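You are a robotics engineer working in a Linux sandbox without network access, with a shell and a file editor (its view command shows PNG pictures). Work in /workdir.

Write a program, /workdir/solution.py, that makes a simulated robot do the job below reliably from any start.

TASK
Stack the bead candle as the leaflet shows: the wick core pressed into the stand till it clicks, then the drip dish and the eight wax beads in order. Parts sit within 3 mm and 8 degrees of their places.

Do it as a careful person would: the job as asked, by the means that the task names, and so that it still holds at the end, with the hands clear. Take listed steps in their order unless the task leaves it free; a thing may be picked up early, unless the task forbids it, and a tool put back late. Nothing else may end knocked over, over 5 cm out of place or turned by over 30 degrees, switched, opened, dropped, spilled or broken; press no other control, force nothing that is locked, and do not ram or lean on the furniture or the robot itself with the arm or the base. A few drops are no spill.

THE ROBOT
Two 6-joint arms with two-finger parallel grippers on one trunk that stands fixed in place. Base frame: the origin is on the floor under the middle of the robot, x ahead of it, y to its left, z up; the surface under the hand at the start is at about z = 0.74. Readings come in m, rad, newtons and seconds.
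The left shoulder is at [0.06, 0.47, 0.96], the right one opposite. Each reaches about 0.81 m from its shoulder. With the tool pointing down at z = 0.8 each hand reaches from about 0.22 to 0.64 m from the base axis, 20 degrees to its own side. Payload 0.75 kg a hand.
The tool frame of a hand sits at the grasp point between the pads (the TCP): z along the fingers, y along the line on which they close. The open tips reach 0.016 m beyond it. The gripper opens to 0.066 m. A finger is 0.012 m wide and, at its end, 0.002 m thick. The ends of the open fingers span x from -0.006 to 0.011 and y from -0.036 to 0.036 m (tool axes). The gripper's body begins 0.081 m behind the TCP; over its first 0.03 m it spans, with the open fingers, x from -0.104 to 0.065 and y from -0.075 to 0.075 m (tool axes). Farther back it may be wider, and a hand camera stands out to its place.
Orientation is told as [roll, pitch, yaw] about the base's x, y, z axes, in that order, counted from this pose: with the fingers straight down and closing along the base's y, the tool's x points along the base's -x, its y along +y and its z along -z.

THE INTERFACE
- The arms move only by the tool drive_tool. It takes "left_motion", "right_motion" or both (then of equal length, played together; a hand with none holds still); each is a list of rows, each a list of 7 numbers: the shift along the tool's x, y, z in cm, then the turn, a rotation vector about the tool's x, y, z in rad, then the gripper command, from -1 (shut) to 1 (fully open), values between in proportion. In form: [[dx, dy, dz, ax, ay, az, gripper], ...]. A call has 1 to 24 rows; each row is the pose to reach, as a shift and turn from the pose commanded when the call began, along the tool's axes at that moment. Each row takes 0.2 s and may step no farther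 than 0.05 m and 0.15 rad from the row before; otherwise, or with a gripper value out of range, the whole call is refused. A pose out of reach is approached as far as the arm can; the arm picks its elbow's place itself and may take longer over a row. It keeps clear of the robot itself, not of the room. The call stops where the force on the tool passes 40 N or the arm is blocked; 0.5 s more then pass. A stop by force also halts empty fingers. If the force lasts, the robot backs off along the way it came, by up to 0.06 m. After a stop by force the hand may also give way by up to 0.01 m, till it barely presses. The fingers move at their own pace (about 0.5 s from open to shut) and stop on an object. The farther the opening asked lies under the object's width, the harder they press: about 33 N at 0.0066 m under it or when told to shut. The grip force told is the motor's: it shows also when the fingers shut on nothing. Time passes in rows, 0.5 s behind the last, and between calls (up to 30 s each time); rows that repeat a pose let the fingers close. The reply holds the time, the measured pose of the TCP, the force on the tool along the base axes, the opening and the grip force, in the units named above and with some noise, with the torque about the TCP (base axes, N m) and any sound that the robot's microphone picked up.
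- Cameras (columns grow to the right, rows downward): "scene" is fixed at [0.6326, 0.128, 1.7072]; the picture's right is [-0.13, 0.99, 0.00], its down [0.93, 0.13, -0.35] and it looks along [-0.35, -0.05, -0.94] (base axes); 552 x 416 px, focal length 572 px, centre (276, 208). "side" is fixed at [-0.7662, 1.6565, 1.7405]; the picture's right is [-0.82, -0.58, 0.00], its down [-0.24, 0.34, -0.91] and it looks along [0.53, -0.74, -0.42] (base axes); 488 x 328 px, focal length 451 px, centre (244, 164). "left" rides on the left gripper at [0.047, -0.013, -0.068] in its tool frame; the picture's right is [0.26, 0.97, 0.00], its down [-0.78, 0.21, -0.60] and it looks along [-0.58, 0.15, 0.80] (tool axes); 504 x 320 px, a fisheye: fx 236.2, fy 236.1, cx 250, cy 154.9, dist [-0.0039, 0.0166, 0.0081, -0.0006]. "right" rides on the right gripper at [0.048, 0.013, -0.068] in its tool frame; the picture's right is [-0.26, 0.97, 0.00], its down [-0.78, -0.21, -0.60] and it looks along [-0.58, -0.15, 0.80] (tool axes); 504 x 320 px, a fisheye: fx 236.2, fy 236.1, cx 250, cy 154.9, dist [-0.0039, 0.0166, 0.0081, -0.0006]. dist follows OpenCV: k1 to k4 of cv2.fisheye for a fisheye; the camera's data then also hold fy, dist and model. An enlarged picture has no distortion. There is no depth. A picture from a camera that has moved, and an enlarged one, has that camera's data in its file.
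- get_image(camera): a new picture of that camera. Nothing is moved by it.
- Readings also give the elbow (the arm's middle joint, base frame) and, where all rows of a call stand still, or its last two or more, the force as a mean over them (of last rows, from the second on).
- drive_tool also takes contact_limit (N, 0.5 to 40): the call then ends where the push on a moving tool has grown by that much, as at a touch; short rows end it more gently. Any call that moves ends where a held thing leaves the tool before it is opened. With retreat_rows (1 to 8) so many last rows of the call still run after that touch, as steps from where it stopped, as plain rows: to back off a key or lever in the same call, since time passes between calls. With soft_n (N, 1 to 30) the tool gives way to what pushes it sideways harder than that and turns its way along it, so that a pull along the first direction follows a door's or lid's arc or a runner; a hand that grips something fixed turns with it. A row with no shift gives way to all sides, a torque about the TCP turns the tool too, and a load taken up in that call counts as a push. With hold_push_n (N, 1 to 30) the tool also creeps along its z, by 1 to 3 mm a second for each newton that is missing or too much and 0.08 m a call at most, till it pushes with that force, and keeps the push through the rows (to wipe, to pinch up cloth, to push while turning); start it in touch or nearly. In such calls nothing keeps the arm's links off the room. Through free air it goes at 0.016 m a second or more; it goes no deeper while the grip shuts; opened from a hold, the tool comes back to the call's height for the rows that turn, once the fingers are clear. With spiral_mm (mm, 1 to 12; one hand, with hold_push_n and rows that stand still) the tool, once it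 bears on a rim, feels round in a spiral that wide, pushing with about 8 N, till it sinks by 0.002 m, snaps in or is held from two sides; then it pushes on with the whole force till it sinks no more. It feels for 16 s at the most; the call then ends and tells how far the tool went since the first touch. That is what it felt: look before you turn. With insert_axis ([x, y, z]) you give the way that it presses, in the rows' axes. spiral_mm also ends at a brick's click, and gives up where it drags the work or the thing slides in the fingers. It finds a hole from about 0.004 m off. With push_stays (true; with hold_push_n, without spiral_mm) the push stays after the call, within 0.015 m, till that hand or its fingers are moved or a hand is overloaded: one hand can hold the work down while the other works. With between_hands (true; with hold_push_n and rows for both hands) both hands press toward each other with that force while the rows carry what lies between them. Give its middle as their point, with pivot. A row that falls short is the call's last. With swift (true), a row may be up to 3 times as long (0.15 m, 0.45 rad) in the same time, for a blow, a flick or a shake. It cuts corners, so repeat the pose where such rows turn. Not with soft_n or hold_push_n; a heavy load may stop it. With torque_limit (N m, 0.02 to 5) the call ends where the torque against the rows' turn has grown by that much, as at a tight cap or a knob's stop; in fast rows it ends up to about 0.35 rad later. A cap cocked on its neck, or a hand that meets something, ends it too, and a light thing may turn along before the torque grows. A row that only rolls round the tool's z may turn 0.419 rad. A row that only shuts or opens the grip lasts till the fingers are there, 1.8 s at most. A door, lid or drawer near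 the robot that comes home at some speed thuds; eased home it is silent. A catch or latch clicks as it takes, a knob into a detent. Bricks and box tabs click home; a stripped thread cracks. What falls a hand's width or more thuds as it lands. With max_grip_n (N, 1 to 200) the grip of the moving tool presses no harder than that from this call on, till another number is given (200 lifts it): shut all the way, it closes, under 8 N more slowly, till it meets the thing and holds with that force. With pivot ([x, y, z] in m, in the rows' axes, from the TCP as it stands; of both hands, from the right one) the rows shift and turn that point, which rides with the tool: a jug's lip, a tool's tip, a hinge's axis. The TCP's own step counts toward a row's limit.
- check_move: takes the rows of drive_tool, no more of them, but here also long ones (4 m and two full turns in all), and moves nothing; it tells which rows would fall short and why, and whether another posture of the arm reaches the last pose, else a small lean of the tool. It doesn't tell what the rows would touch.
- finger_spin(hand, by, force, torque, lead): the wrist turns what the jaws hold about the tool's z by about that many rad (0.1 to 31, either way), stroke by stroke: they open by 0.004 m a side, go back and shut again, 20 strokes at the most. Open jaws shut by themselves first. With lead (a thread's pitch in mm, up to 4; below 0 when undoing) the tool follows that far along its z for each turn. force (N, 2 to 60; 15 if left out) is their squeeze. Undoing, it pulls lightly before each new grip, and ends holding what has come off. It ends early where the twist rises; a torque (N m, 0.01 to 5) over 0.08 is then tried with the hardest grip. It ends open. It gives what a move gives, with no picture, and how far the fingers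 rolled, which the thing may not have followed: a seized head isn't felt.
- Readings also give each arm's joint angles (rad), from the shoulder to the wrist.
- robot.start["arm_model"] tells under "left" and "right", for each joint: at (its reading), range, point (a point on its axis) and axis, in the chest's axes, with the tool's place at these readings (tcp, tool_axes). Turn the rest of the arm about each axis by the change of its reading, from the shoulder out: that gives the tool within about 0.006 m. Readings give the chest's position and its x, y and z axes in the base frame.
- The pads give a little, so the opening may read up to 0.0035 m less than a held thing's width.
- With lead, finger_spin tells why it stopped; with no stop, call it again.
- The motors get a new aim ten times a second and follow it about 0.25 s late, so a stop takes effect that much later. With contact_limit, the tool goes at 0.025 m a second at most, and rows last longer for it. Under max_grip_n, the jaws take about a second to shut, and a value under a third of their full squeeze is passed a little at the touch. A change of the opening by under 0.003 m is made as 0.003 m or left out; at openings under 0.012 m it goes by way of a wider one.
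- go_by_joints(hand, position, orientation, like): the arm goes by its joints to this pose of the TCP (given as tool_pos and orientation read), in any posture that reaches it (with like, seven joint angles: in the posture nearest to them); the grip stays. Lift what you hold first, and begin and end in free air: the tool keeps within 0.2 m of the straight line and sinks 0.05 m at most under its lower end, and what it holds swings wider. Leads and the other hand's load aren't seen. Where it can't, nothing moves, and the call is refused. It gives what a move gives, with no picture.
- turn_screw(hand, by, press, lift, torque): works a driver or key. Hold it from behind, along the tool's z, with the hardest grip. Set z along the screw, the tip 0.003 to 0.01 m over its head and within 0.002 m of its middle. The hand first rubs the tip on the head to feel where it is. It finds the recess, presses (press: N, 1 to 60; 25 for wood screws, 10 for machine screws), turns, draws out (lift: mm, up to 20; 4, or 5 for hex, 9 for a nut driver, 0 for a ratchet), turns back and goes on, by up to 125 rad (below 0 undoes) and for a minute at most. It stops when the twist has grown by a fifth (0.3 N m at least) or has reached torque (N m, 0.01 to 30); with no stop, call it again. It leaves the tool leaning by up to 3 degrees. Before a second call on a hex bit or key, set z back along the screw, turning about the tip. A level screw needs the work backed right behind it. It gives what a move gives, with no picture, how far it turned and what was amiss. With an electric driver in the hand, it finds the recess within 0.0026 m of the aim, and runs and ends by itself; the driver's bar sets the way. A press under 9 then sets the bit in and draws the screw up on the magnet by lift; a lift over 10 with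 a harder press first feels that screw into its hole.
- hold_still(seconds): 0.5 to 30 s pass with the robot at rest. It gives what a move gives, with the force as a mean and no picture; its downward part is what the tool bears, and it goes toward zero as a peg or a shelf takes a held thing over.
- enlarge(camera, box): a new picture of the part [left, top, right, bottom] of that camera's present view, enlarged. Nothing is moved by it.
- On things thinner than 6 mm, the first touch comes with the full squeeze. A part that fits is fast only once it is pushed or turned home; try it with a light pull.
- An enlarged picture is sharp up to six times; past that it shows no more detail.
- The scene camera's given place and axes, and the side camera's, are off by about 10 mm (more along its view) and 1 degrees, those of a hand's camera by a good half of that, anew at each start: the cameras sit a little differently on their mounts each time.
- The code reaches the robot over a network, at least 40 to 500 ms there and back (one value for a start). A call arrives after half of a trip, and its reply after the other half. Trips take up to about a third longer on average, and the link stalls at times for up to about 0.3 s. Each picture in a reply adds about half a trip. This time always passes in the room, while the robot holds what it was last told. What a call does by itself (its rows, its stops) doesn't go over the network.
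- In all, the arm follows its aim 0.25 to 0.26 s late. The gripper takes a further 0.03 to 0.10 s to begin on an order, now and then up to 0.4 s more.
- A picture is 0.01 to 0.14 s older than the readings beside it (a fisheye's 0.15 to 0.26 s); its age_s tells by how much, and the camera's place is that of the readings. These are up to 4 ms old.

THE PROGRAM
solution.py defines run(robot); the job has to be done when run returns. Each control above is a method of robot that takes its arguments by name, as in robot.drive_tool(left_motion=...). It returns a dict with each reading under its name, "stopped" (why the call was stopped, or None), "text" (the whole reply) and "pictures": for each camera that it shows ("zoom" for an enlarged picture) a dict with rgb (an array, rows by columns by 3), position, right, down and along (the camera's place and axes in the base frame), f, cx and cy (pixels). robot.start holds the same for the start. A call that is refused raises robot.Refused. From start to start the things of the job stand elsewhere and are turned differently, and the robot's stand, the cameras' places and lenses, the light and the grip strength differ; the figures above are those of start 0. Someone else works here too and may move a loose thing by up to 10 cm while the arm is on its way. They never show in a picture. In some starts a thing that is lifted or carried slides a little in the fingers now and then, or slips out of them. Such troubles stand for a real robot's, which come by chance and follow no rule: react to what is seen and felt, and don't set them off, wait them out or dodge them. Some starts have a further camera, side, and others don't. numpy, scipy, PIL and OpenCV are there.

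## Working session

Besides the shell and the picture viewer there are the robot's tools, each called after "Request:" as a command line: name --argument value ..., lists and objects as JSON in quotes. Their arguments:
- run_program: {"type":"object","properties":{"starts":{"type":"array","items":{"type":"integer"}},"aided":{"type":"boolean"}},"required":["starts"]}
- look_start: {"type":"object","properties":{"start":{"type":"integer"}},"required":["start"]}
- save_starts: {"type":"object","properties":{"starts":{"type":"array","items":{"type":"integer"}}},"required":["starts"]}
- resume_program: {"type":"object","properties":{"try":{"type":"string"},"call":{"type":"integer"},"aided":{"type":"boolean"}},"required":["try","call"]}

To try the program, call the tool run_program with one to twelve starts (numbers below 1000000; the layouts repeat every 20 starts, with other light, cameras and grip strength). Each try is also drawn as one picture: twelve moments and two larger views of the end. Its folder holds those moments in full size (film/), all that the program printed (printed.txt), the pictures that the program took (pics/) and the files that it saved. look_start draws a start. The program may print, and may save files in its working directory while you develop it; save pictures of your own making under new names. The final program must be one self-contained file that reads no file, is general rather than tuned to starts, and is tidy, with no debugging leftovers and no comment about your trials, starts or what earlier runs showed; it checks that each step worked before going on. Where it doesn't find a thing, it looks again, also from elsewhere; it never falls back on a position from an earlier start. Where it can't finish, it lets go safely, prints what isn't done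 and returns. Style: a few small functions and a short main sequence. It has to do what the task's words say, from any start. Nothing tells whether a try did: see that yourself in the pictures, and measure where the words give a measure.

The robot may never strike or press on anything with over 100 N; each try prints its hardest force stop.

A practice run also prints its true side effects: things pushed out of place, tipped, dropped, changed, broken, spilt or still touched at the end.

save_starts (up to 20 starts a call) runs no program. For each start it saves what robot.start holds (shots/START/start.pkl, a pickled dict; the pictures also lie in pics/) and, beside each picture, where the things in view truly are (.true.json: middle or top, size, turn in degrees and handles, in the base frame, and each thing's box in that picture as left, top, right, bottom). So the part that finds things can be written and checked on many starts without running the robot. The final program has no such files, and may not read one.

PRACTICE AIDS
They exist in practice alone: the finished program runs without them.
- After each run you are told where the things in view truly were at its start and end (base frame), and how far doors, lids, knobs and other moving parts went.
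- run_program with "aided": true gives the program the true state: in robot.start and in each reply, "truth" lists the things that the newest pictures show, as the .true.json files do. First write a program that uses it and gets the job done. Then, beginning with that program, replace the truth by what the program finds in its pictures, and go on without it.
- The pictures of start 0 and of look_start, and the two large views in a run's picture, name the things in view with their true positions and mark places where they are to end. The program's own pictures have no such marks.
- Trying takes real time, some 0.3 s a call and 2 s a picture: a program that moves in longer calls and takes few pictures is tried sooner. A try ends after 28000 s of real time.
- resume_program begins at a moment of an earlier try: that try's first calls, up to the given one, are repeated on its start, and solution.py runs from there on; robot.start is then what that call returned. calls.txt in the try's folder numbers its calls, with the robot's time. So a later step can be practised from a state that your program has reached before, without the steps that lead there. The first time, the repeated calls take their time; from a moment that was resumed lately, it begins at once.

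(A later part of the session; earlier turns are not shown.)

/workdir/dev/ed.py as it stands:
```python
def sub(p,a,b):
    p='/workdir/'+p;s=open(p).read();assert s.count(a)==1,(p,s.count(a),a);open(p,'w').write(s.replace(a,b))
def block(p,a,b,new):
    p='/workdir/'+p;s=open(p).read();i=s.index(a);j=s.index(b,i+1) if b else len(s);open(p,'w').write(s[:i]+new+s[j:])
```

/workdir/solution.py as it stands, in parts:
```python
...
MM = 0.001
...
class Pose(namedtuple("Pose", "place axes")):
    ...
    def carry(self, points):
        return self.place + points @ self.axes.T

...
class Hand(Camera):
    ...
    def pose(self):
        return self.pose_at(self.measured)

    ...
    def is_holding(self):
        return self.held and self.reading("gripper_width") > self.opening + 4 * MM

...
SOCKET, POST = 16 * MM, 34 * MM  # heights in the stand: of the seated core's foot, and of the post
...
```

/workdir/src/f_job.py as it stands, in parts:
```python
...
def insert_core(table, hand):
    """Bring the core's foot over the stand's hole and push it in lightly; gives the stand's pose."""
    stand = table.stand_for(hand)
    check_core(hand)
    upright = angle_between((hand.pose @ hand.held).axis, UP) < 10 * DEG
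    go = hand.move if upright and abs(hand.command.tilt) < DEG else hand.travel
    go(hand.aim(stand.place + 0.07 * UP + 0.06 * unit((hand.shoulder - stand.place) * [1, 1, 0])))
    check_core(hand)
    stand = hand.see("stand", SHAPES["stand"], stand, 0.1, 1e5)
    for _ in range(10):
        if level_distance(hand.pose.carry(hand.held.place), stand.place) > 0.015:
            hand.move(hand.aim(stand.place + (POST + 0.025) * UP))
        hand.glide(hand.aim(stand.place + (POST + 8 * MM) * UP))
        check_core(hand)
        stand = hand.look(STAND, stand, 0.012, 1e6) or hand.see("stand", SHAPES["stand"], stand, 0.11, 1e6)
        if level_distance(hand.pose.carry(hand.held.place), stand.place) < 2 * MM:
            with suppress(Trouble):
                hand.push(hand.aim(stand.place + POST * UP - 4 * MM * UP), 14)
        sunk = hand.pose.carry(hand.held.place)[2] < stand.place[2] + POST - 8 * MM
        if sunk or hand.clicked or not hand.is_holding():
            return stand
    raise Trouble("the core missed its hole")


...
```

Request:
run_program --starts '[221,223,224,226,227,229,230,232,235,238]' --aided true

```text
start 221: the program ran to its end; ended at 245 s after 177 calls; force stops 0; side effects: none; picture: runs/030_start221/film.png
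truly, at the start (base frame, m): iron candle stand middle [0.495, 0.105, 0.757], turned 82.0 degrees; drip dish middle [0.428, -0.056, 0.754], turned 92.0 degrees; fluted wax bead middle [0.365, 0.196, 0.756], turned -4.0 degrees; flat wax bead middle [0.471, 0.41, 0.754], turned -69.0 degrees; round wax bead middle [0.522, -0.257, 0.755], turned 166.0 degrees; six-sided wax bead middle [0.395, 0.385, 0.756], turned 161.0 degrees; drum wax bead middle [0.364, -0.157, 0.756], turned -1.0 degrees; flower wax bead middle [0.483, 0.278, 0.754], turned 141.0 degrees; cone wax bead middle [0.351, -0.012, 0.755], turned -38.0 degrees; small wax bead middle [0.41, 0.32, 0.755], turned 34.0 degrees; wick core middle [0.485, -0.205, 0.825], turned 93.0 degrees; core board middle [0.436, -0.133, 0.755], turned -87.0 degrees; bead board middle [0.46, 0.303, 0.744], turned -91.0 degrees; bead candle leaflet middle [0.693, 0.06, 0.873], turned -83.0 degrees
truly, at the end (base frame, m): iron candle stand middle [0.496, 0.105, 0.757], turned 82.0 degrees; drip dish middle [0.427, -0.056, 0.754], turned 92.0 degrees; fluted wax bead middle [0.365, 0.196, 0.756], turned -4.0 degrees; flat wax bead middle [0.471, 0.41, 0.754], turned -69.0 degrees; round wax bead middle [0.522, -0.257, 0.755], turned 166.0 degrees; six-sided wax bead middle [0.395, 0.385, 0.756], turned 161.0 degrees; drum wax bead middle [0.363, -0.156, 0.756], turned -1.0 degrees; flower wax bead middle [0.483, 0.278, 0.754], turned 141.0 degrees; cone wax bead middle [0.351, -0.012, 0.755], turned -39.0 degrees; small wax bead middle [0.41, 0.32, 0.755], turned 34.0 degrees; wick core middle [0.496, 0.105, 0.832], turned 128.0 degrees; bead board middle [0.46, 0.303, 0.744], turned -91.0 degrees
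c56 test slide 0.035 checks skipped 1
c68 Trouble: the core has slid in the fingers
c177 core done
c177 end, 398 s

start 223: the program ran to its end; ended at 119 s after 116 calls; force stops 0; side effects: none; picture: runs/030_start223/film.png
truly, at the start (base frame, m): iron candle stand middle [0.488, 0.084, 0.757], turned -165.0 degrees; drip dish middle [0.372, -0.122, 0.754], turned 72.0 degrees; fluted wax bead middle [0.49, 0.229, 0.757], turned 90.0 degrees; flat wax bead middle [0.511, 0.343, 0.754], turned 176.0 degrees; round wax bead middle [0.367, -0.248, 0.755], turned -77.0 degrees; six-sided wax bead middle [0.361, 0.411, 0.756], turned -90.0 degrees; drum wax bead middle [0.349, -0.01, 0.756], turned -9.0 degrees; flower wax bead middle [0.372, 0.275, 0.754], turned 112.0 degrees; cone wax bead middle [0.456, -0.093, 0.758], turned -94.0 degrees; small wax bead middle [0.373, 0.204, 0.755], turned -25.0 degrees; wick core middle [0.466, -0.198, 0.825], turned 88.0 degrees; bead board middle [0.445, 0.305, 0.744], turned -90.0 degrees; core board middle [0.423, -0.122, 0.755], turned -92.0 degrees; bead candle leaflet middle [0.688, 0.084, 0.873], turned -91.0 degrees
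truly, at the end (base frame, m): iron candle stand middle [0.488, 0.084, 0.757], turned -165.0 degrees; drip dish middle [0.372, -0.122, 0.754], turned 72.0 degrees; fluted wax bead middle [0.49, 0.229, 0.757], turned 90.0 degrees; flat wax bead middle [0.511, 0.343, 0.754], turned 176.0 degrees; round wax bead middle [0.366, -0.247, 0.755], turned -77.0 degrees; six-sided wax bead middle [0.361, 0.411, 0.756], turned -90.0 degrees; drum wax bead middle [0.349, -0.01, 0.756], turned -9.0 degrees; flower wax bead middle [0.372, 0.275, 0.754], turned 112.0 degrees; cone wax bead middle [0.456, -0.093, 0.758], turned -94.0 degrees; small wax bead middle [0.373, 0.204, 0.755], turned -25.0 degrees; wick core middle [0.488, 0.084, 0.832], turned 102.0 degrees; bead board middle [0.445, 0.305, 0.744], turned -90.0 degrees
c61 test slide 0.01 checks skipped 2
c116 core done
c116 end, 222 s

start 224: the program ran to its end; ended at 257 s after 172 calls; force stops 0; side effects: none; picture: runs/030_start224/film.png
truly, at the start (base frame, m): iron candle stand middle [0.349, 0.123, 0.757], turned -84.0 degrees; drip dish middle [0.326, -0.076, 0.754], turned -31.0 degrees; fluted wax bead middle [0.444, 0.25, 0.757], turned 39.0 degrees; flat wax bead middle [0.332, 0.246, 0.754], turned 178.0 degrees; round wax bead middle [0.297, -0.2, 0.755], turned -123.0 degrees; six-sided wax bead middle [0.36, 0.373, 0.756], turned -99.0 degrees; drum wax bead middle [0.463, -0.007, 0.756], turned 124.0 degrees; flower wax bead middle [0.4, 0.456, 0.754], turned -143.0 degrees; cone wax bead middle [0.309, 0.023, 0.758], turned 162.0 degrees; small wax bead middle [0.37, 0.311, 0.755], turned -64.0 degrees; wick core middle [0.44, -0.16, 0.825], turned 90.0 degrees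; bead board middle [0.395, 0.355, 0.744], turned -90.0 degrees; bead candle leaflet middle [0.637, 0.163, 0.873], turned -83.0 degrees; core board middle [0.395, -0.085, 0.755], turned -90.0 degrees
truly, at the end (base frame, m): iron candle stand middle [0.349, 0.123, 0.757], turned -84.0 degrees; drip dish middle [0.327, -0.076, 0.754], turned -31.0 degrees; fluted wax bead middle [0.444, 0.25, 0.757], turned 39.0 degrees; flat wax bead middle [0.332, 0.246, 0.754], turned 178.0 degrees; round wax bead middle [0.298, -0.199, 0.755], turned -119.0 degrees; six-sided wax bead middle [0.36, 0.373, 0.756], turned -99.0 degrees; drum wax bead middle [0.463, -0.006, 0.756], turned 124.0 degrees; flower wax bead middle [0.4, 0.456, 0.754], turned -143.0 degrees; cone wax bead middle [0.31, 0.022, 0.758], turned 162.0 degrees; small wax bead middle [0.37, 0.311, 0.755], turned -64.0 degrees; wick core middle [0.349, 0.123, 0.832], turned 107.0 degrees; bead board middle [0.395, 0.355, 0.744], turned -90.0 degrees; teal t-shirt middle [0.573, 0.684, 0.79], its own corners (two of the hem, then the upper outer ends) [[0.673, 0.641, 0.746], [0.64, 0.659, 0.745], [0.67, 0.724, 0.775], [0.67, 0.709, 0.748]], the middle of its top edge [0.515, 0.706, 0.822], 12% lying open
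c55 test slide 0.025 checks skipped 1
c65 Trouble: the core has slid in the fingers
c172 core done
c172 end, 363 s

start 226: the program ran to its end; ended at 120 s after 105 calls; force stops 0; side effects: none; picture: runs/030_start226/film.png
truly, at the start (base frame, m): iron candle stand middle [0.479, 0.052, 0.757], turned -78.0 degrees; drip dish middle [0.479, -0.159, 0.754], turned 90.0 degrees; fluted wax bead middle [0.555, 0.231, 0.757], turned 96.0 degrees; flat wax bead middle [0.558, 0.376, 0.752], turned 106.0 degrees; round wax bead middle [0.431, -0.302, 0.76], turned -171.0 degrees; six-sided wax bead middle [0.423, 0.268, 0.756], turned 176.0 degrees; drum wax bead middle [0.396, -0.078, 0.756], turned 95.0 degrees; flower wax bead middle [0.4, 0.185, 0.752], turned -3.0 degrees; cone wax bead middle [0.47, -0.077, 0.758], turned 18.0 degrees; small wax bead middle [0.462, 0.161, 0.755], turned -178.0 degrees; wick core middle [0.503, -0.259, 0.825], turned 95.0 degrees; core board middle [0.452, -0.188, 0.755], turned -85.0 degrees; bead board middle [0.495, 0.255, 0.744], turned -90.0 degrees; bead candle leaflet middle [0.747, -0.018, 0.873], turned -95.0 degrees
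truly, at the end (base frame, m): iron candle stand middle [0.479, 0.052, 0.757], turned -78.0 degrees; drip dish middle [0.479, -0.159, 0.754], turned 90.0 degrees; fluted wax bead middle [0.555, 0.231, 0.757], turned 96.0 degrees; flat wax bead middle [0.558, 0.376, 0.752], turned 106.0 degrees; round wax bead middle [0.432, -0.301, 0.76], turned -171.0 degrees; six-sided wax bead middle [0.423, 0.268, 0.756], turned 176.0 degrees; drum wax bead middle [0.396, -0.078, 0.756], turned 95.0 degrees; flower wax bead middle [0.4, 0.185, 0.752], turned -3.0 degrees; cone wax bead middle [0.47, -0.076, 0.758], turned 18.0 degrees; small wax bead middle [0.462, 0.161, 0.755], turned -178.0 degrees; wick core middle [0.479, 0.052, 0.832], turned 125.0 degrees; bead board middle [0.495, 0.255, 0.744], turned -90.0 degrees; core board middle [0.453, -0.187, 0.755], turned -85.0 degrees
c57 test slide 0.025 checks skipped 2
c105 core done
c105 end, 223 s

start 227: the program ran to its end; ended at 153 s after 111 calls; force stops 0; side effects: none; picture: runs/030_start227/film.png
truly, at the start (base frame, m): iron candle stand middle [0.482, 0.093, 0.757], turned -16.0 degrees; drip dish middle [0.376, -0.032, 0.754], turned 26.0 degrees; fluted wax bead middle [0.47, 0.227, 0.757], turned 88.0 degrees; flat wax bead middle [0.432, 0.422, 0.753], turned 25.0 degrees; round wax bead middle [0.367, -0.164, 0.76], turned 43.0 degrees; six-sided wax bead middle [0.387, 0.351, 0.756], turned 88.0 degrees; drum wax bead middle [0.44, -0.109, 0.756], turned -168.0 degrees; flower wax bead middle [0.351, 0.264, 0.754], turned -33.0 degrees; cone wax bead middle [0.449, -0.046, 0.758], turned 100.0 degrees; small wax bead middle [0.444, 0.288, 0.755], turned -141.0 degrees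; wick core middle [0.471, -0.191, 0.825], turned 100.0 degrees; core board middle [0.414, -0.125, 0.755], turned -80.0 degrees; bead board middle [0.427, 0.304, 0.744], turned -92.0 degrees; bead candle leaflet middle [0.69, 0.1, 0.873], turned -98.0 degrees
truly, at the end (base frame, m): iron candle stand middle [0.482, 0.093, 0.757], turned -16.0 degrees; drip dish middle [0.376, -0.032, 0.754], turned 26.0 degrees; fluted wax bead middle [0.47, 0.227, 0.757], turned 88.0 degrees; flat wax bead middle [0.432, 0.422, 0.753], turned 25.0 degrees; round wax bead middle [0.368, -0.164, 0.76], turned 43.0 degrees; six-sided wax bead middle [0.387, 0.351, 0.756], turned 88.0 degrees; drum wax bead middle [0.44, -0.109, 0.756], turned -168.0 degrees; flower wax bead middle [0.351, 0.264, 0.754], turned -33.0 degrees; cone wax bead middle [0.449, -0.045, 0.758], turned 100.0 degrees; small wax bead middle [0.444, 0.288, 0.755], turned -141.0 degrees; wick core middle [0.482, 0.093, 0.832], turned 114.0 degrees; bead board middle [0.427, 0.304, 0.744], turned -92.0 degrees
c64 test slide 0.01 checks skipped 1
c111 core done
c111 end, 201 s

start 229: the program ran to its end; ended at 241 s after 178 calls; force stops 0; side effects: none; picture: runs/030_start229/film.png
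truly, at the start (base frame, m): iron candle stand middle [0.484, 0.078, 0.757], turned 105.0 degrees; drip dish middle [0.356, -0.132, 0.754], turned -144.0 degrees; fluted wax bead middle [0.465, 0.194, 0.757], turned 176.0 degrees; flat wax bead middle [0.543, 0.192, 0.752], turned 1.0 degrees; round wax bead middle [0.42, -0.286, 0.751], turned -41.0 degrees; six-sided wax bead middle [0.372, 0.356, 0.756], turned -152.0 degrees; drum wax bead middle [0.539, -0.255, 0.747], turned 23.0 degrees; flower wax bead middle [0.4, 0.257, 0.754], turned 90.0 degrees; cone wax bead middle [0.483, -0.062, 0.758], turned -139.0 degrees; small wax bead middle [0.45, 0.285, 0.755], turned -97.0 degrees; wick core middle [0.464, -0.207, 0.825], turned 87.0 degrees; core board middle [0.422, -0.13, 0.755], turned -93.0 degrees; bead board middle [0.445, 0.305, 0.744], turned -90.0 degrees; bead candle leaflet middle [0.696, 0.091, 0.873], turned -86.0 degrees
truly, at the end (base frame, m): iron candle stand middle [0.484, 0.079, 0.757], turned 105.0 degrees; drip dish middle [0.355, -0.132, 0.754], turned -145.0 degrees; fluted wax bead middle [0.465, 0.194, 0.757], turned 176.0 degrees; flat wax bead middle [0.543, 0.192, 0.752], turned 1.0 degrees; round wax bead middle [0.42, -0.286, 0.751], turned -41.0 degrees; six-sided wax bead middle [0.372, 0.356, 0.756], turned -152.0 degrees; drum wax bead middle [0.539, -0.255, 0.747], turned 23.0 degrees; flower wax bead middle [0.4, 0.257, 0.754], turned 90.0 degrees; cone wax bead middle [0.482, -0.063, 0.758], turned -139.0 degrees; small wax bead middle [0.45, 0.285, 0.755], turned -97.0 degrees; wick core middle [0.484, 0.079, 0.832], turned 150.0 degrees; bead board middle [0.445, 0.305, 0.744], turned -90.0 degrees
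c57 test slide 0.035 checks skipped 2
c73 Trouble: the core has slid in the fingers
c178 core done
c178 end, 361 s

start 230: the program ran to its end; ended at 232 s after 171 calls; force stops 0; side effects: none; picture: runs/030_start230/film.png
truly, at the start (base frame, m): iron candle stand middle [0.346, 0.033, 0.757], turned -87.0 degrees; drip dish middle [0.355, -0.14, 0.754], turned 90.0 degrees; fluted wax bead middle [0.43, 0.208, 0.757], turned 13.0 degrees; flat wax bead middle [0.378, 0.372, 0.754], turned 26.0 degrees; round wax bead middle [0.347, -0.274, 0.76], turned 69.0 degrees; six-sided wax bead middle [0.299, 0.335, 0.756], turned 81.0 degrees; drum wax bead middle [0.456, -0.151, 0.756], turned 63.0 degrees; flower wax bead middle [0.33, 0.141, 0.754], turned -6.0 degrees; cone wax bead middle [0.332, -0.06, 0.755], turned -3.0 degrees; small wax bead middle [0.494, 0.135, 0.746], turned 5.0 degrees; wick core middle [0.44, -0.26, 0.825], turned 90.0 degrees; core board middle [0.395, -0.185, 0.755], turned -90.0 degrees; bead board middle [0.359, 0.255, 0.744], turned -78.0 degrees; bead candle leaflet middle [0.639, 0.051, 0.873], turned -87.0 degrees; folded teal t-shirt middle [0.629, -0.529, 0.769], turned -89.0 degrees
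truly, at the end (base frame, m): iron candle stand middle [0.346, 0.033, 0.757], turned -87.0 degrees; drip dish middle [0.355, -0.14, 0.754], turned 90.0 degrees; fluted wax bead middle [0.43, 0.208, 0.757], turned 13.0 degrees; flat wax bead middle [0.378, 0.372, 0.754], turned 26.0 degrees; round wax bead middle [0.346, -0.274, 0.76], turned 69.0 degrees; six-sided wax bead middle [0.299, 0.335, 0.756], turned 81.0 degrees; drum wax bead middle [0.456, -0.152, 0.756], turned 63.0 degrees; flower wax bead middle [0.33, 0.141, 0.754], turned -6.0 degrees; cone wax bead middle [0.332, -0.06, 0.755], turned -3.0 degrees; small wax bead middle [0.494, 0.135, 0.746], turned 5.0 degrees; wick core middle [0.346, 0.033, 0.832], turned 131.0 degrees; bead board middle [0.359, 0.255, 0.744], turned -78.0 degrees; teal t-shirt middle [0.573, 0.584, 0.79], its own corners (two of the hem, then the upper outer ends) [[0.673, 0.541, 0.746], [0.64, 0.559, 0.745], [0.67, 0.624, 0.775], [0.67, 0.609, 0.748]], the middle of its top edge [0.515, 0.606, 0.822], 12% lying open; core board middle [0.394, -0.185, 0.755], turned -90.0 degrees; washing basket middle [0.57, 0.59, 0.782], turned -90.0 degrees
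c56 test slide 0.035 checks skipped 0
c67 Trouble: the core has slid in the fingers
c171 core done
c171 end, 337 s

start 232: the program ran to its end; ended at 225 s after 177 calls; force stops 0; side effects: none; picture: runs/030_start232/film.png
truly, at the start (base frame, m): iron candle stand middle [0.339, 0.006, 0.757], turned -16.0 degrees; drip dish middle [0.313, -0.166, 0.754], turned 107.0 degrees; fluted wax bead middle [0.405, 0.135, 0.757], turned 10.0 degrees; flat wax bead middle [0.426, 0.284, 0.754], turned 91.0 degrees; round wax bead middle [0.375, -0.294, 0.76], turned 114.0 degrees; six-sided wax bead middle [0.335, 0.275, 0.756], turned 68.0 degrees; drum wax bead middle [0.435, -0.245, 0.756], turned 90.0 degrees; flower wax bead middle [0.307, 0.155, 0.754], turned -130.0 degrees; cone wax bead middle [0.407, -0.108, 0.754], turned -120.0 degrees; small wax bead middle [0.43, 0.21, 0.755], turned 91.0 degrees; wick core middle [0.431, -0.315, 0.825], turned 90.0 degrees; core board middle [0.387, -0.239, 0.755], turned -90.0 degrees; bead board middle [0.382, 0.207, 0.744], turned -89.0 degrees; bead candle leaflet middle [0.635, 0.053, 0.873], turned -85.0 degrees; folded teal t-shirt middle [0.629, -0.579, 0.769], turned -89.0 degrees; folded teal t-shirt middle [0.646, -0.574, 0.749], turned -91.0 degrees
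truly, at the end (base frame, m): iron candle stand middle [0.339, 0.006, 0.757], turned -16.0 degrees; drip dish middle [0.312, -0.166, 0.754], turned 106.0 degrees; fluted wax bead middle [0.405, 0.135, 0.757], turned 10.0 degrees; flat wax bead middle [0.426, 0.284, 0.754], turned 91.0 degrees; round wax bead middle [0.372, -0.295, 0.76], turned 113.0 degrees; six-sided wax bead middle [0.335, 0.275, 0.756], turned 68.0 degrees; drum wax bead middle [0.433, -0.247, 0.756], turned 89.0 degrees; flower wax bead middle [0.307, 0.155, 0.754], turned -130.0 degrees; cone wax bead middle [0.407, -0.109, 0.754], turned -120.0 degrees; small wax bead middle [0.43, 0.21, 0.755], turned 91.0 degrees; wick core middle [0.339, 0.006, 0.832], turned 134.0 degrees; core board middle [0.385, -0.241, 0.755], turned -91.0 degrees; teal t-shirt middle [0.573, 0.534, 0.79], its own corners (two of the hem, then the upper outer ends) [[0.673, 0.491, 0.746], [0.64, 0.509, 0.745], [0.67, 0.574, 0.775], [0.67, 0.559, 0.748]], the middle of its top edge [0.515, 0.556, 0.822], 12% lying open; bead board middle [0.382, 0.207, 0.744], turned -89.0 degrees; washing basket middle [0.57, 0.54, 0.782], turned -90.0 degrees
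c57 test slide 0.05 checks skipped 2
c74 Trouble: the core has slid in the fingers
c177 core done
c177 end, 363 s

start 235: the program ran to its end; ended at 150 s after 99 calls; force stops 0; side effects: none; picture: runs/030_start235/film.png
truly, at the start (base frame, m): iron candle stand middle [0.488, 0.094, 0.757], turned -114.0 degrees; drip dish middle [0.351, -0.033, 0.754], turned -88.0 degrees; fluted wax bead middle [0.458, 0.405, 0.757], turned 109.0 degrees; flat wax bead middle [0.542, 0.414, 0.752], turned 102.0 degrees; round wax bead middle [0.394, -0.289, 0.751], turned -42.0 degrees; six-sided wax bead middle [0.361, 0.335, 0.756], turned -26.0 degrees; drum wax bead middle [0.443, -0.147, 0.756], turned -164.0 degrees; flower wax bead middle [0.369, 0.186, 0.753], turned -131.0 degrees; cone wax bead middle [0.487, -0.07, 0.758], turned 77.0 degrees; small wax bead middle [0.477, 0.326, 0.755], turned -115.0 degrees; wick core middle [0.477, -0.201, 0.825], turned 88.0 degrees; core board middle [0.434, -0.125, 0.755], turned -92.0 degrees; bead board middle [0.445, 0.305, 0.744], turned -90.0 degrees
truly, at the end (base frame, m): iron candle stand middle [0.488, 0.094, 0.757], turned -114.0 degrees; drip dish middle [0.351, -0.033, 0.754], turned -88.0 degrees; fluted wax bead middle [0.458, 0.405, 0.757], turned 109.0 degrees; flat wax bead middle [0.542, 0.414, 0.752], turned 102.0 degrees; round wax bead middle [0.394, -0.289, 0.751], turned -42.0 degrees; six-sided wax bead middle [0.361, 0.335, 0.756], turned -26.0 degrees; drum wax bead middle [0.443, -0.147, 0.756], turned -164.0 degrees; flower wax bead middle [0.369, 0.186, 0.753], turned -131.0 degrees; cone wax bead middle [0.487, -0.069, 0.758], turned 77.0 degrees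; small wax bead middle [0.477, 0.326, 0.755], turned -115.0 degrees; wick core middle [0.488, 0.094, 0.832], turned 106.0 degrees; bead board middle [0.445, 0.305, 0.744], turned -90.0 degrees
c55 test slide 0.014 checks skipped 2
c99 core done
c99 end, 219 s

start 238: the program ran to its end; ended at 212 s after 147 calls; force stops 0; side effects: none; picture: runs/030_start238/film.png
truly, at the start (base frame, m): iron candle stand middle [0.445, 0.085, 0.757], turned -90.0 degrees; drip dish middle [0.495, -0.145, 0.754], turned -77.0 degrees; fluted wax bead middle [0.505, 0.22, 0.757], turned -166.0 degrees; flat wax bead middle [0.359, 0.19, 0.753], turned -120.0 degrees; round wax bead middle [0.351, -0.173, 0.756], turned -3.0 degrees; six-sided wax bead middle [0.403, 0.35, 0.756], turned 90.0 degrees; drum wax bead middle [0.403, -0.009, 0.754], turned 169.0 degrees; flower wax bead middle [0.501, 0.317, 0.754], turned 167.0 degrees; cone wax bead middle [0.498, -0.033, 0.758], turned -4.0 degrees; small wax bead middle [0.424, 0.185, 0.753], turned -178.0 degrees; wick core middle [0.496, -0.203, 0.825], turned 90.0 degrees; core board middle [0.45, -0.128, 0.755], turned -90.0 degrees; bead board middle [0.445, 0.305, 0.744], turned -90.0 degrees; bead candle leaflet middle [0.67, 0.05, 0.873], turned -86.0 degrees
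truly, at the end (base frame, m): iron candle stand middle [0.445, 0.085, 0.757], turned -90.0 degrees; drip dish middle [0.494, -0.145, 0.754], turned -77.0 degrees; fluted wax bead middle [0.505, 0.22, 0.757], turned -166.0 degrees; flat wax bead middle [0.359, 0.19, 0.753], turned -120.0 degrees; round wax bead middle [0.352, -0.173, 0.756], turned -2.0 degrees; six-sided wax bead middle [0.403, 0.35, 0.756], turned 90.0 degrees; drum wax bead middle [0.403, -0.009, 0.754], turned 169.0 degrees; flower wax bead middle [0.501, 0.317, 0.754], turned 167.0 degrees; cone wax bead middle [0.498, -0.033, 0.758], turned -4.0 degrees; small wax bead middle [0.424, 0.185, 0.753], turned -178.0 degrees; wick core middle [0.445, 0.085, 0.832], turned 114.0 degrees; bead board middle [0.445, 0.305, 0.744], turned -90.0 degrees
c56 test slide 0.01 checks skipped 0
c147 core done
c147 end, 313 s
```

```bash
cd /workdir && for s in 226 238; do echo "#### $s"; awk '/test slide/{f=1} f' runs/030_start$s/trace.txt | cut -c1-200 | grep -v "^     c" | head -64; done; grep -h "CORE_SHAFT" runs/030_*/trace.txt | awk '{print $5}' | sort -n | tr '\n' ' '
```

```text
#### 226
>>> test slide 0.025 checks skipped 2
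   glide True off [ 0.3 -0.7  0.7]
  #14 c64 fit CORE_FOOT 0.52 at [ 497.  -259.2  795.4] d [-1.6 -0.9 -4.5] ax [-0.4 -0.2] | err [-6.6 -0.4 15.4] tilt 0
   held: tips ahead 4.3 up 39.2 lean 46.5 side 0.0
== insert_core right c64 t164
  #15 c67 fit stand 0.73 at [471.9  49.6 738.4] d [0.3 1.1 1.7] ax [0.1 0.1] | err [-7.1 -2.3 -1.6] tilt 0
   glide True off [-0.4  0.2 -2. ]
  #16 c75 fit CORE_FOOT 0.63 at [472.   50.1 768.3] d [  0.6   0.6 -10.1] ax [0.2 0.6] | err [-5.7 -0.   6.3] tilt 1
   held: tips ahead 3.4 up 49.1 lean 46.9 side 0.2
  #17 c77 fit CORE_SHAFT 0.31 at [471.5  50.  755.4] d [-0.3 -0.1  1.1] ax [ 1.  -0.2] | err [-5.2 -1.2 -5.6] tilt 1
  #18 c79 fit STAND 0.63 at [471.8  49.7 738.8] d [-0.1  0.1  0.5] ax [0.1 0. ]
== push right c79 t187
   !c87 drive_tool ['heard: snap']
== press_core right c88 t200
   glide True off [ 1.1  0.4 -0.3]
== push right c97 t207
== let_go right c98 t208
== survey c100 t212
  #19 c105 fit stand 0.77 at [466.9  34.2 724.4] d [  6.7   0.2 -15.6] ax [-6.4  0. ] | err [-14.  -17.8 -15.7] tilt 0
== stack dish c105 t223
>>> core done
>>> end, 223 s
#### 238
>>> test slide 0.01 checks skipped 0
   glide True off [ 0.6 -0.6 -0.9]
  #14 c63 fit CORE_FOOT 0.53 at [ 497.  -206.5  775.6] d [-1.7 -1.6 -8.6] ax [-1.1  0.2] | err [-0.5 -4.2 -3.4] tilt 1
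   held: tips ahead 5.5 up 41.3 lean 46.3 side 0.4
== insert_core right c63 t67
  #15 c65 fit CORE_FOOT 0.53 at [ 497.  -206.2  775.9] d [0.  0.3 0.3] ax [-1.2  0. ] | err [-0.5 -4.1 -4.1] tilt 1
   held: tips ahead 5.4 up 41.5 lean 46.1 side 0.3
  #16 c67 fit CORE_SHAFT 0.25 at [ 497.  -206.   762.8] d [-0.3  0.1  0.9] ax [-1.1 -0.5] | err [ -0.4  -4.7 -17.2] tilt 1
  #17 c70 fit CORE_FOOT 0.64 at [406.4  25.6 810.6] d [-1.  -0.9  1.4] ax [1.  1.2] | err [-0.3 -5.8 -3.4] tilt 2
   held: tips ahead 6.9 up 40.2 lean 46.3 side 0.3
  #18 c72 fit CORE_SHAFT 0.27 at [406.4  25.6 797.3] d [0.2 0.3 0.7] ax [1.  1.1] | err [ -0.4  -5.9 -16.8] tilt 2
  #19 c74 fit stand 0.72 at [446.4  80.3 735.7] d [0.5 0.8 1.2] ax [ 0.  -0.1] | err [ 1.4 -4.7 -4.3] tilt 0
   glide True off [ 1.4  1.5 -3.4]
  #20 c86 fit CORE_FOOT 0.60 at [448.4  83.1 772.3] d [ 0.4  0.8 -1.9] ax [-0.1 -0.5] | err [ 1.2 -4.6 -4.7] tilt 1
   held: tips ahead 5.5 up 41.4 lean 46.5 side 0.2
  #21 c88 fit CORE_SHAFT 0.29 at [447.1  81.7 759.2] d [-1.5 -1.3  0.9] ax [-0.8  0.2] | err [ -0.9  -4.  -16.8] tilt 1
  #22 c90 fit STAND 0.64 at [446.2  80.4 736.9] d [-0.2  0.1  1.2] ax [ 0.  -0.1]
   glide True off [0.6 0.3 2.8]
  #23 c99 fit CORE_FOOT 0.60 at [447.5  81.8 782. ] d [0.7 0.9 0.4] ax [ 0.2 -0.2] | err [ 1.8 -3.4 -5. ] tilt 1
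   held: tips ahead 4.6 up 41.8 lean 46.8 side 0.1
  #24 c101 fit CORE_SHAFT 0.20 at [447.4  81.9 768.9] d [-0.   0.   0.9] ax [ 0.3 -0.1] | err [  1.8  -3.3 -19.1] tilt 1
  #25 c103 fit STAND 0.65 at [446.1  80.2 736.6] d [-0.1 -0.2 -0.3] ax [0.2 0. ]
   glide True off [-0.  -0.5  0.5]
  #26 c107 fit CORE_FOOT 0.63 at [444.9  78.7 780.4] d [-1.  -1.2  1.3] ax [ 0.2 -0.4] | err [ 1.2 -4.8 -3.6] tilt 1
   held: tips ahead 6.2 up 40.6 lean 46.7 side -0.2
  #27 c109 fit CORE_SHAFT 0.28 at [445.9  79.7 766.7] d [1.  0.9 0.3] ax [-0.1 -0. ] | err [  1.8  -3.3 -18.3] tilt 1
  #28 c111 fit STAND 0.65 at [446.1  80.5 736.8] d [0.  0.3 0.2] ax [ 0.1 -0. ]
   glide True off [ 0.6 -0.4 -0.4]
  #29 c116 fit CORE_FOOT 0.61 at [446.9  80.2 778.6] d [0.3 0.1 0.1] ax [0.2 0.1] | err [ 1.1 -4.7 -4.4] tilt 0
   held: tips ahead 6.1 up 40.6 lean 46.8 side -0.2
  #30 c118 fit CORE_SHAFT 0.24 at [447.2  80.7 764.6] d [ 0.4  0.5 -0. ] ax [ 0.3 -0. ] | err [  1.7  -4.4 -18.4] tilt 0
  #31 c120 fit STAND 0.65 at [446.3  80.3 736.9] d [ 0.2 -0.2  0.1] ax [ 0.1 -0. ]
== push right c120 t261
== press_core right c127 t274
   glide True off [-0.7 -0.9 -3.7]
== push right c133 t282
   !c139 drive_tool ['heard: snap']
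== let_go right c140 t294
== survey c142 t302
  #32 c147 fit stand 0.86 at [462.4  91.6 733.4] d [ 0.5 -0.3 -6.6] ax [0.4 1.9] | err [17.6  7.2 -6.6] tilt 0
== stack dish c147 t313
>>> core done
>>> end, 313 s
0.10 0.14 0.17 0.19 0.20 0.20 0.21 0.22 0.22 0.23 0.24 0.24 0.24 0.24 0.25 0.25 0.26 0.27 0.27 0.27 0.28 0.28 0.28 0.28 0.29 0.31 0.31 0.62 0.89 
```

```bash
cd /workdir && python3 - <<'E'
import sys; sys.path.insert(0,'dev')
from ed import *
sub('src/f_job.py','''        sunk = hand.pose.carry(hand.held.place)[2] < stand.place[2] + POST - 8 * MM
        if sunk or hand.clicked or not hand.is_holding():
            return stand
''','''            if hand.pose.carry(hand.held.place)[2] < stand.place[2] + POST - 8 * MM:
                return stand
        if hand.clicked or not hand.is_holding():
            return stand
''')
E
sh build.sh final && cp -r src src_v6 && grep -n -i -E "truth|open\(|pickle|debug|test|start [0-9]" solution.py; python3 -m pyflakes solution.py 2>&1 | head; diff runs/028_start1010/solution.py solution.py
```

```text
 1127  6680 54966 solution.py
python3.13: No module named pyflakes
172a173
> CORE_SHAFT = Shape(CORE_PROFILE, span=(3, 15))
968c969
<     """After a trouble, set down what the hand still holds and open it."""
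---
>     """After a trouble, set down any loose part that the hand still holds, and open it."""
971c972
<         if hand.is_holding():
---
>         if hand.is_holding() and (name in ORDER or not hand.clicked):
978a980,986
> def check_core(hand):
>     """Learn how the held core sits. It has slid if its foot nears the picture's edge, or its shaft goes on past it."""
>     hand.see_held("core")
>     if hand.held.place[0] > 0.04 or hand.look(CORE_SHAFT, (hand.pose @ hand.held).along(-0.014), MM, 1e5):
>         raise Trouble("the core has slid in the fingers")
> 
> 
981a990
>     check_core(hand)
984a994
>     check_core(hand)
990c1000
<         hand.see_held("core")
---
>         check_core(hand)
995c1005
<             if hand.pose.carry(hand.held.place)[2] < stand.place[2] + POST - 8 * MM or not hand.is_holding():
---
>             if hand.pose.carry(hand.held.place)[2] < stand.place[2] + POST - 8 * MM:
996a1007,1008
>         if hand.clicked or not hand.is_holding():
>             return stand
```

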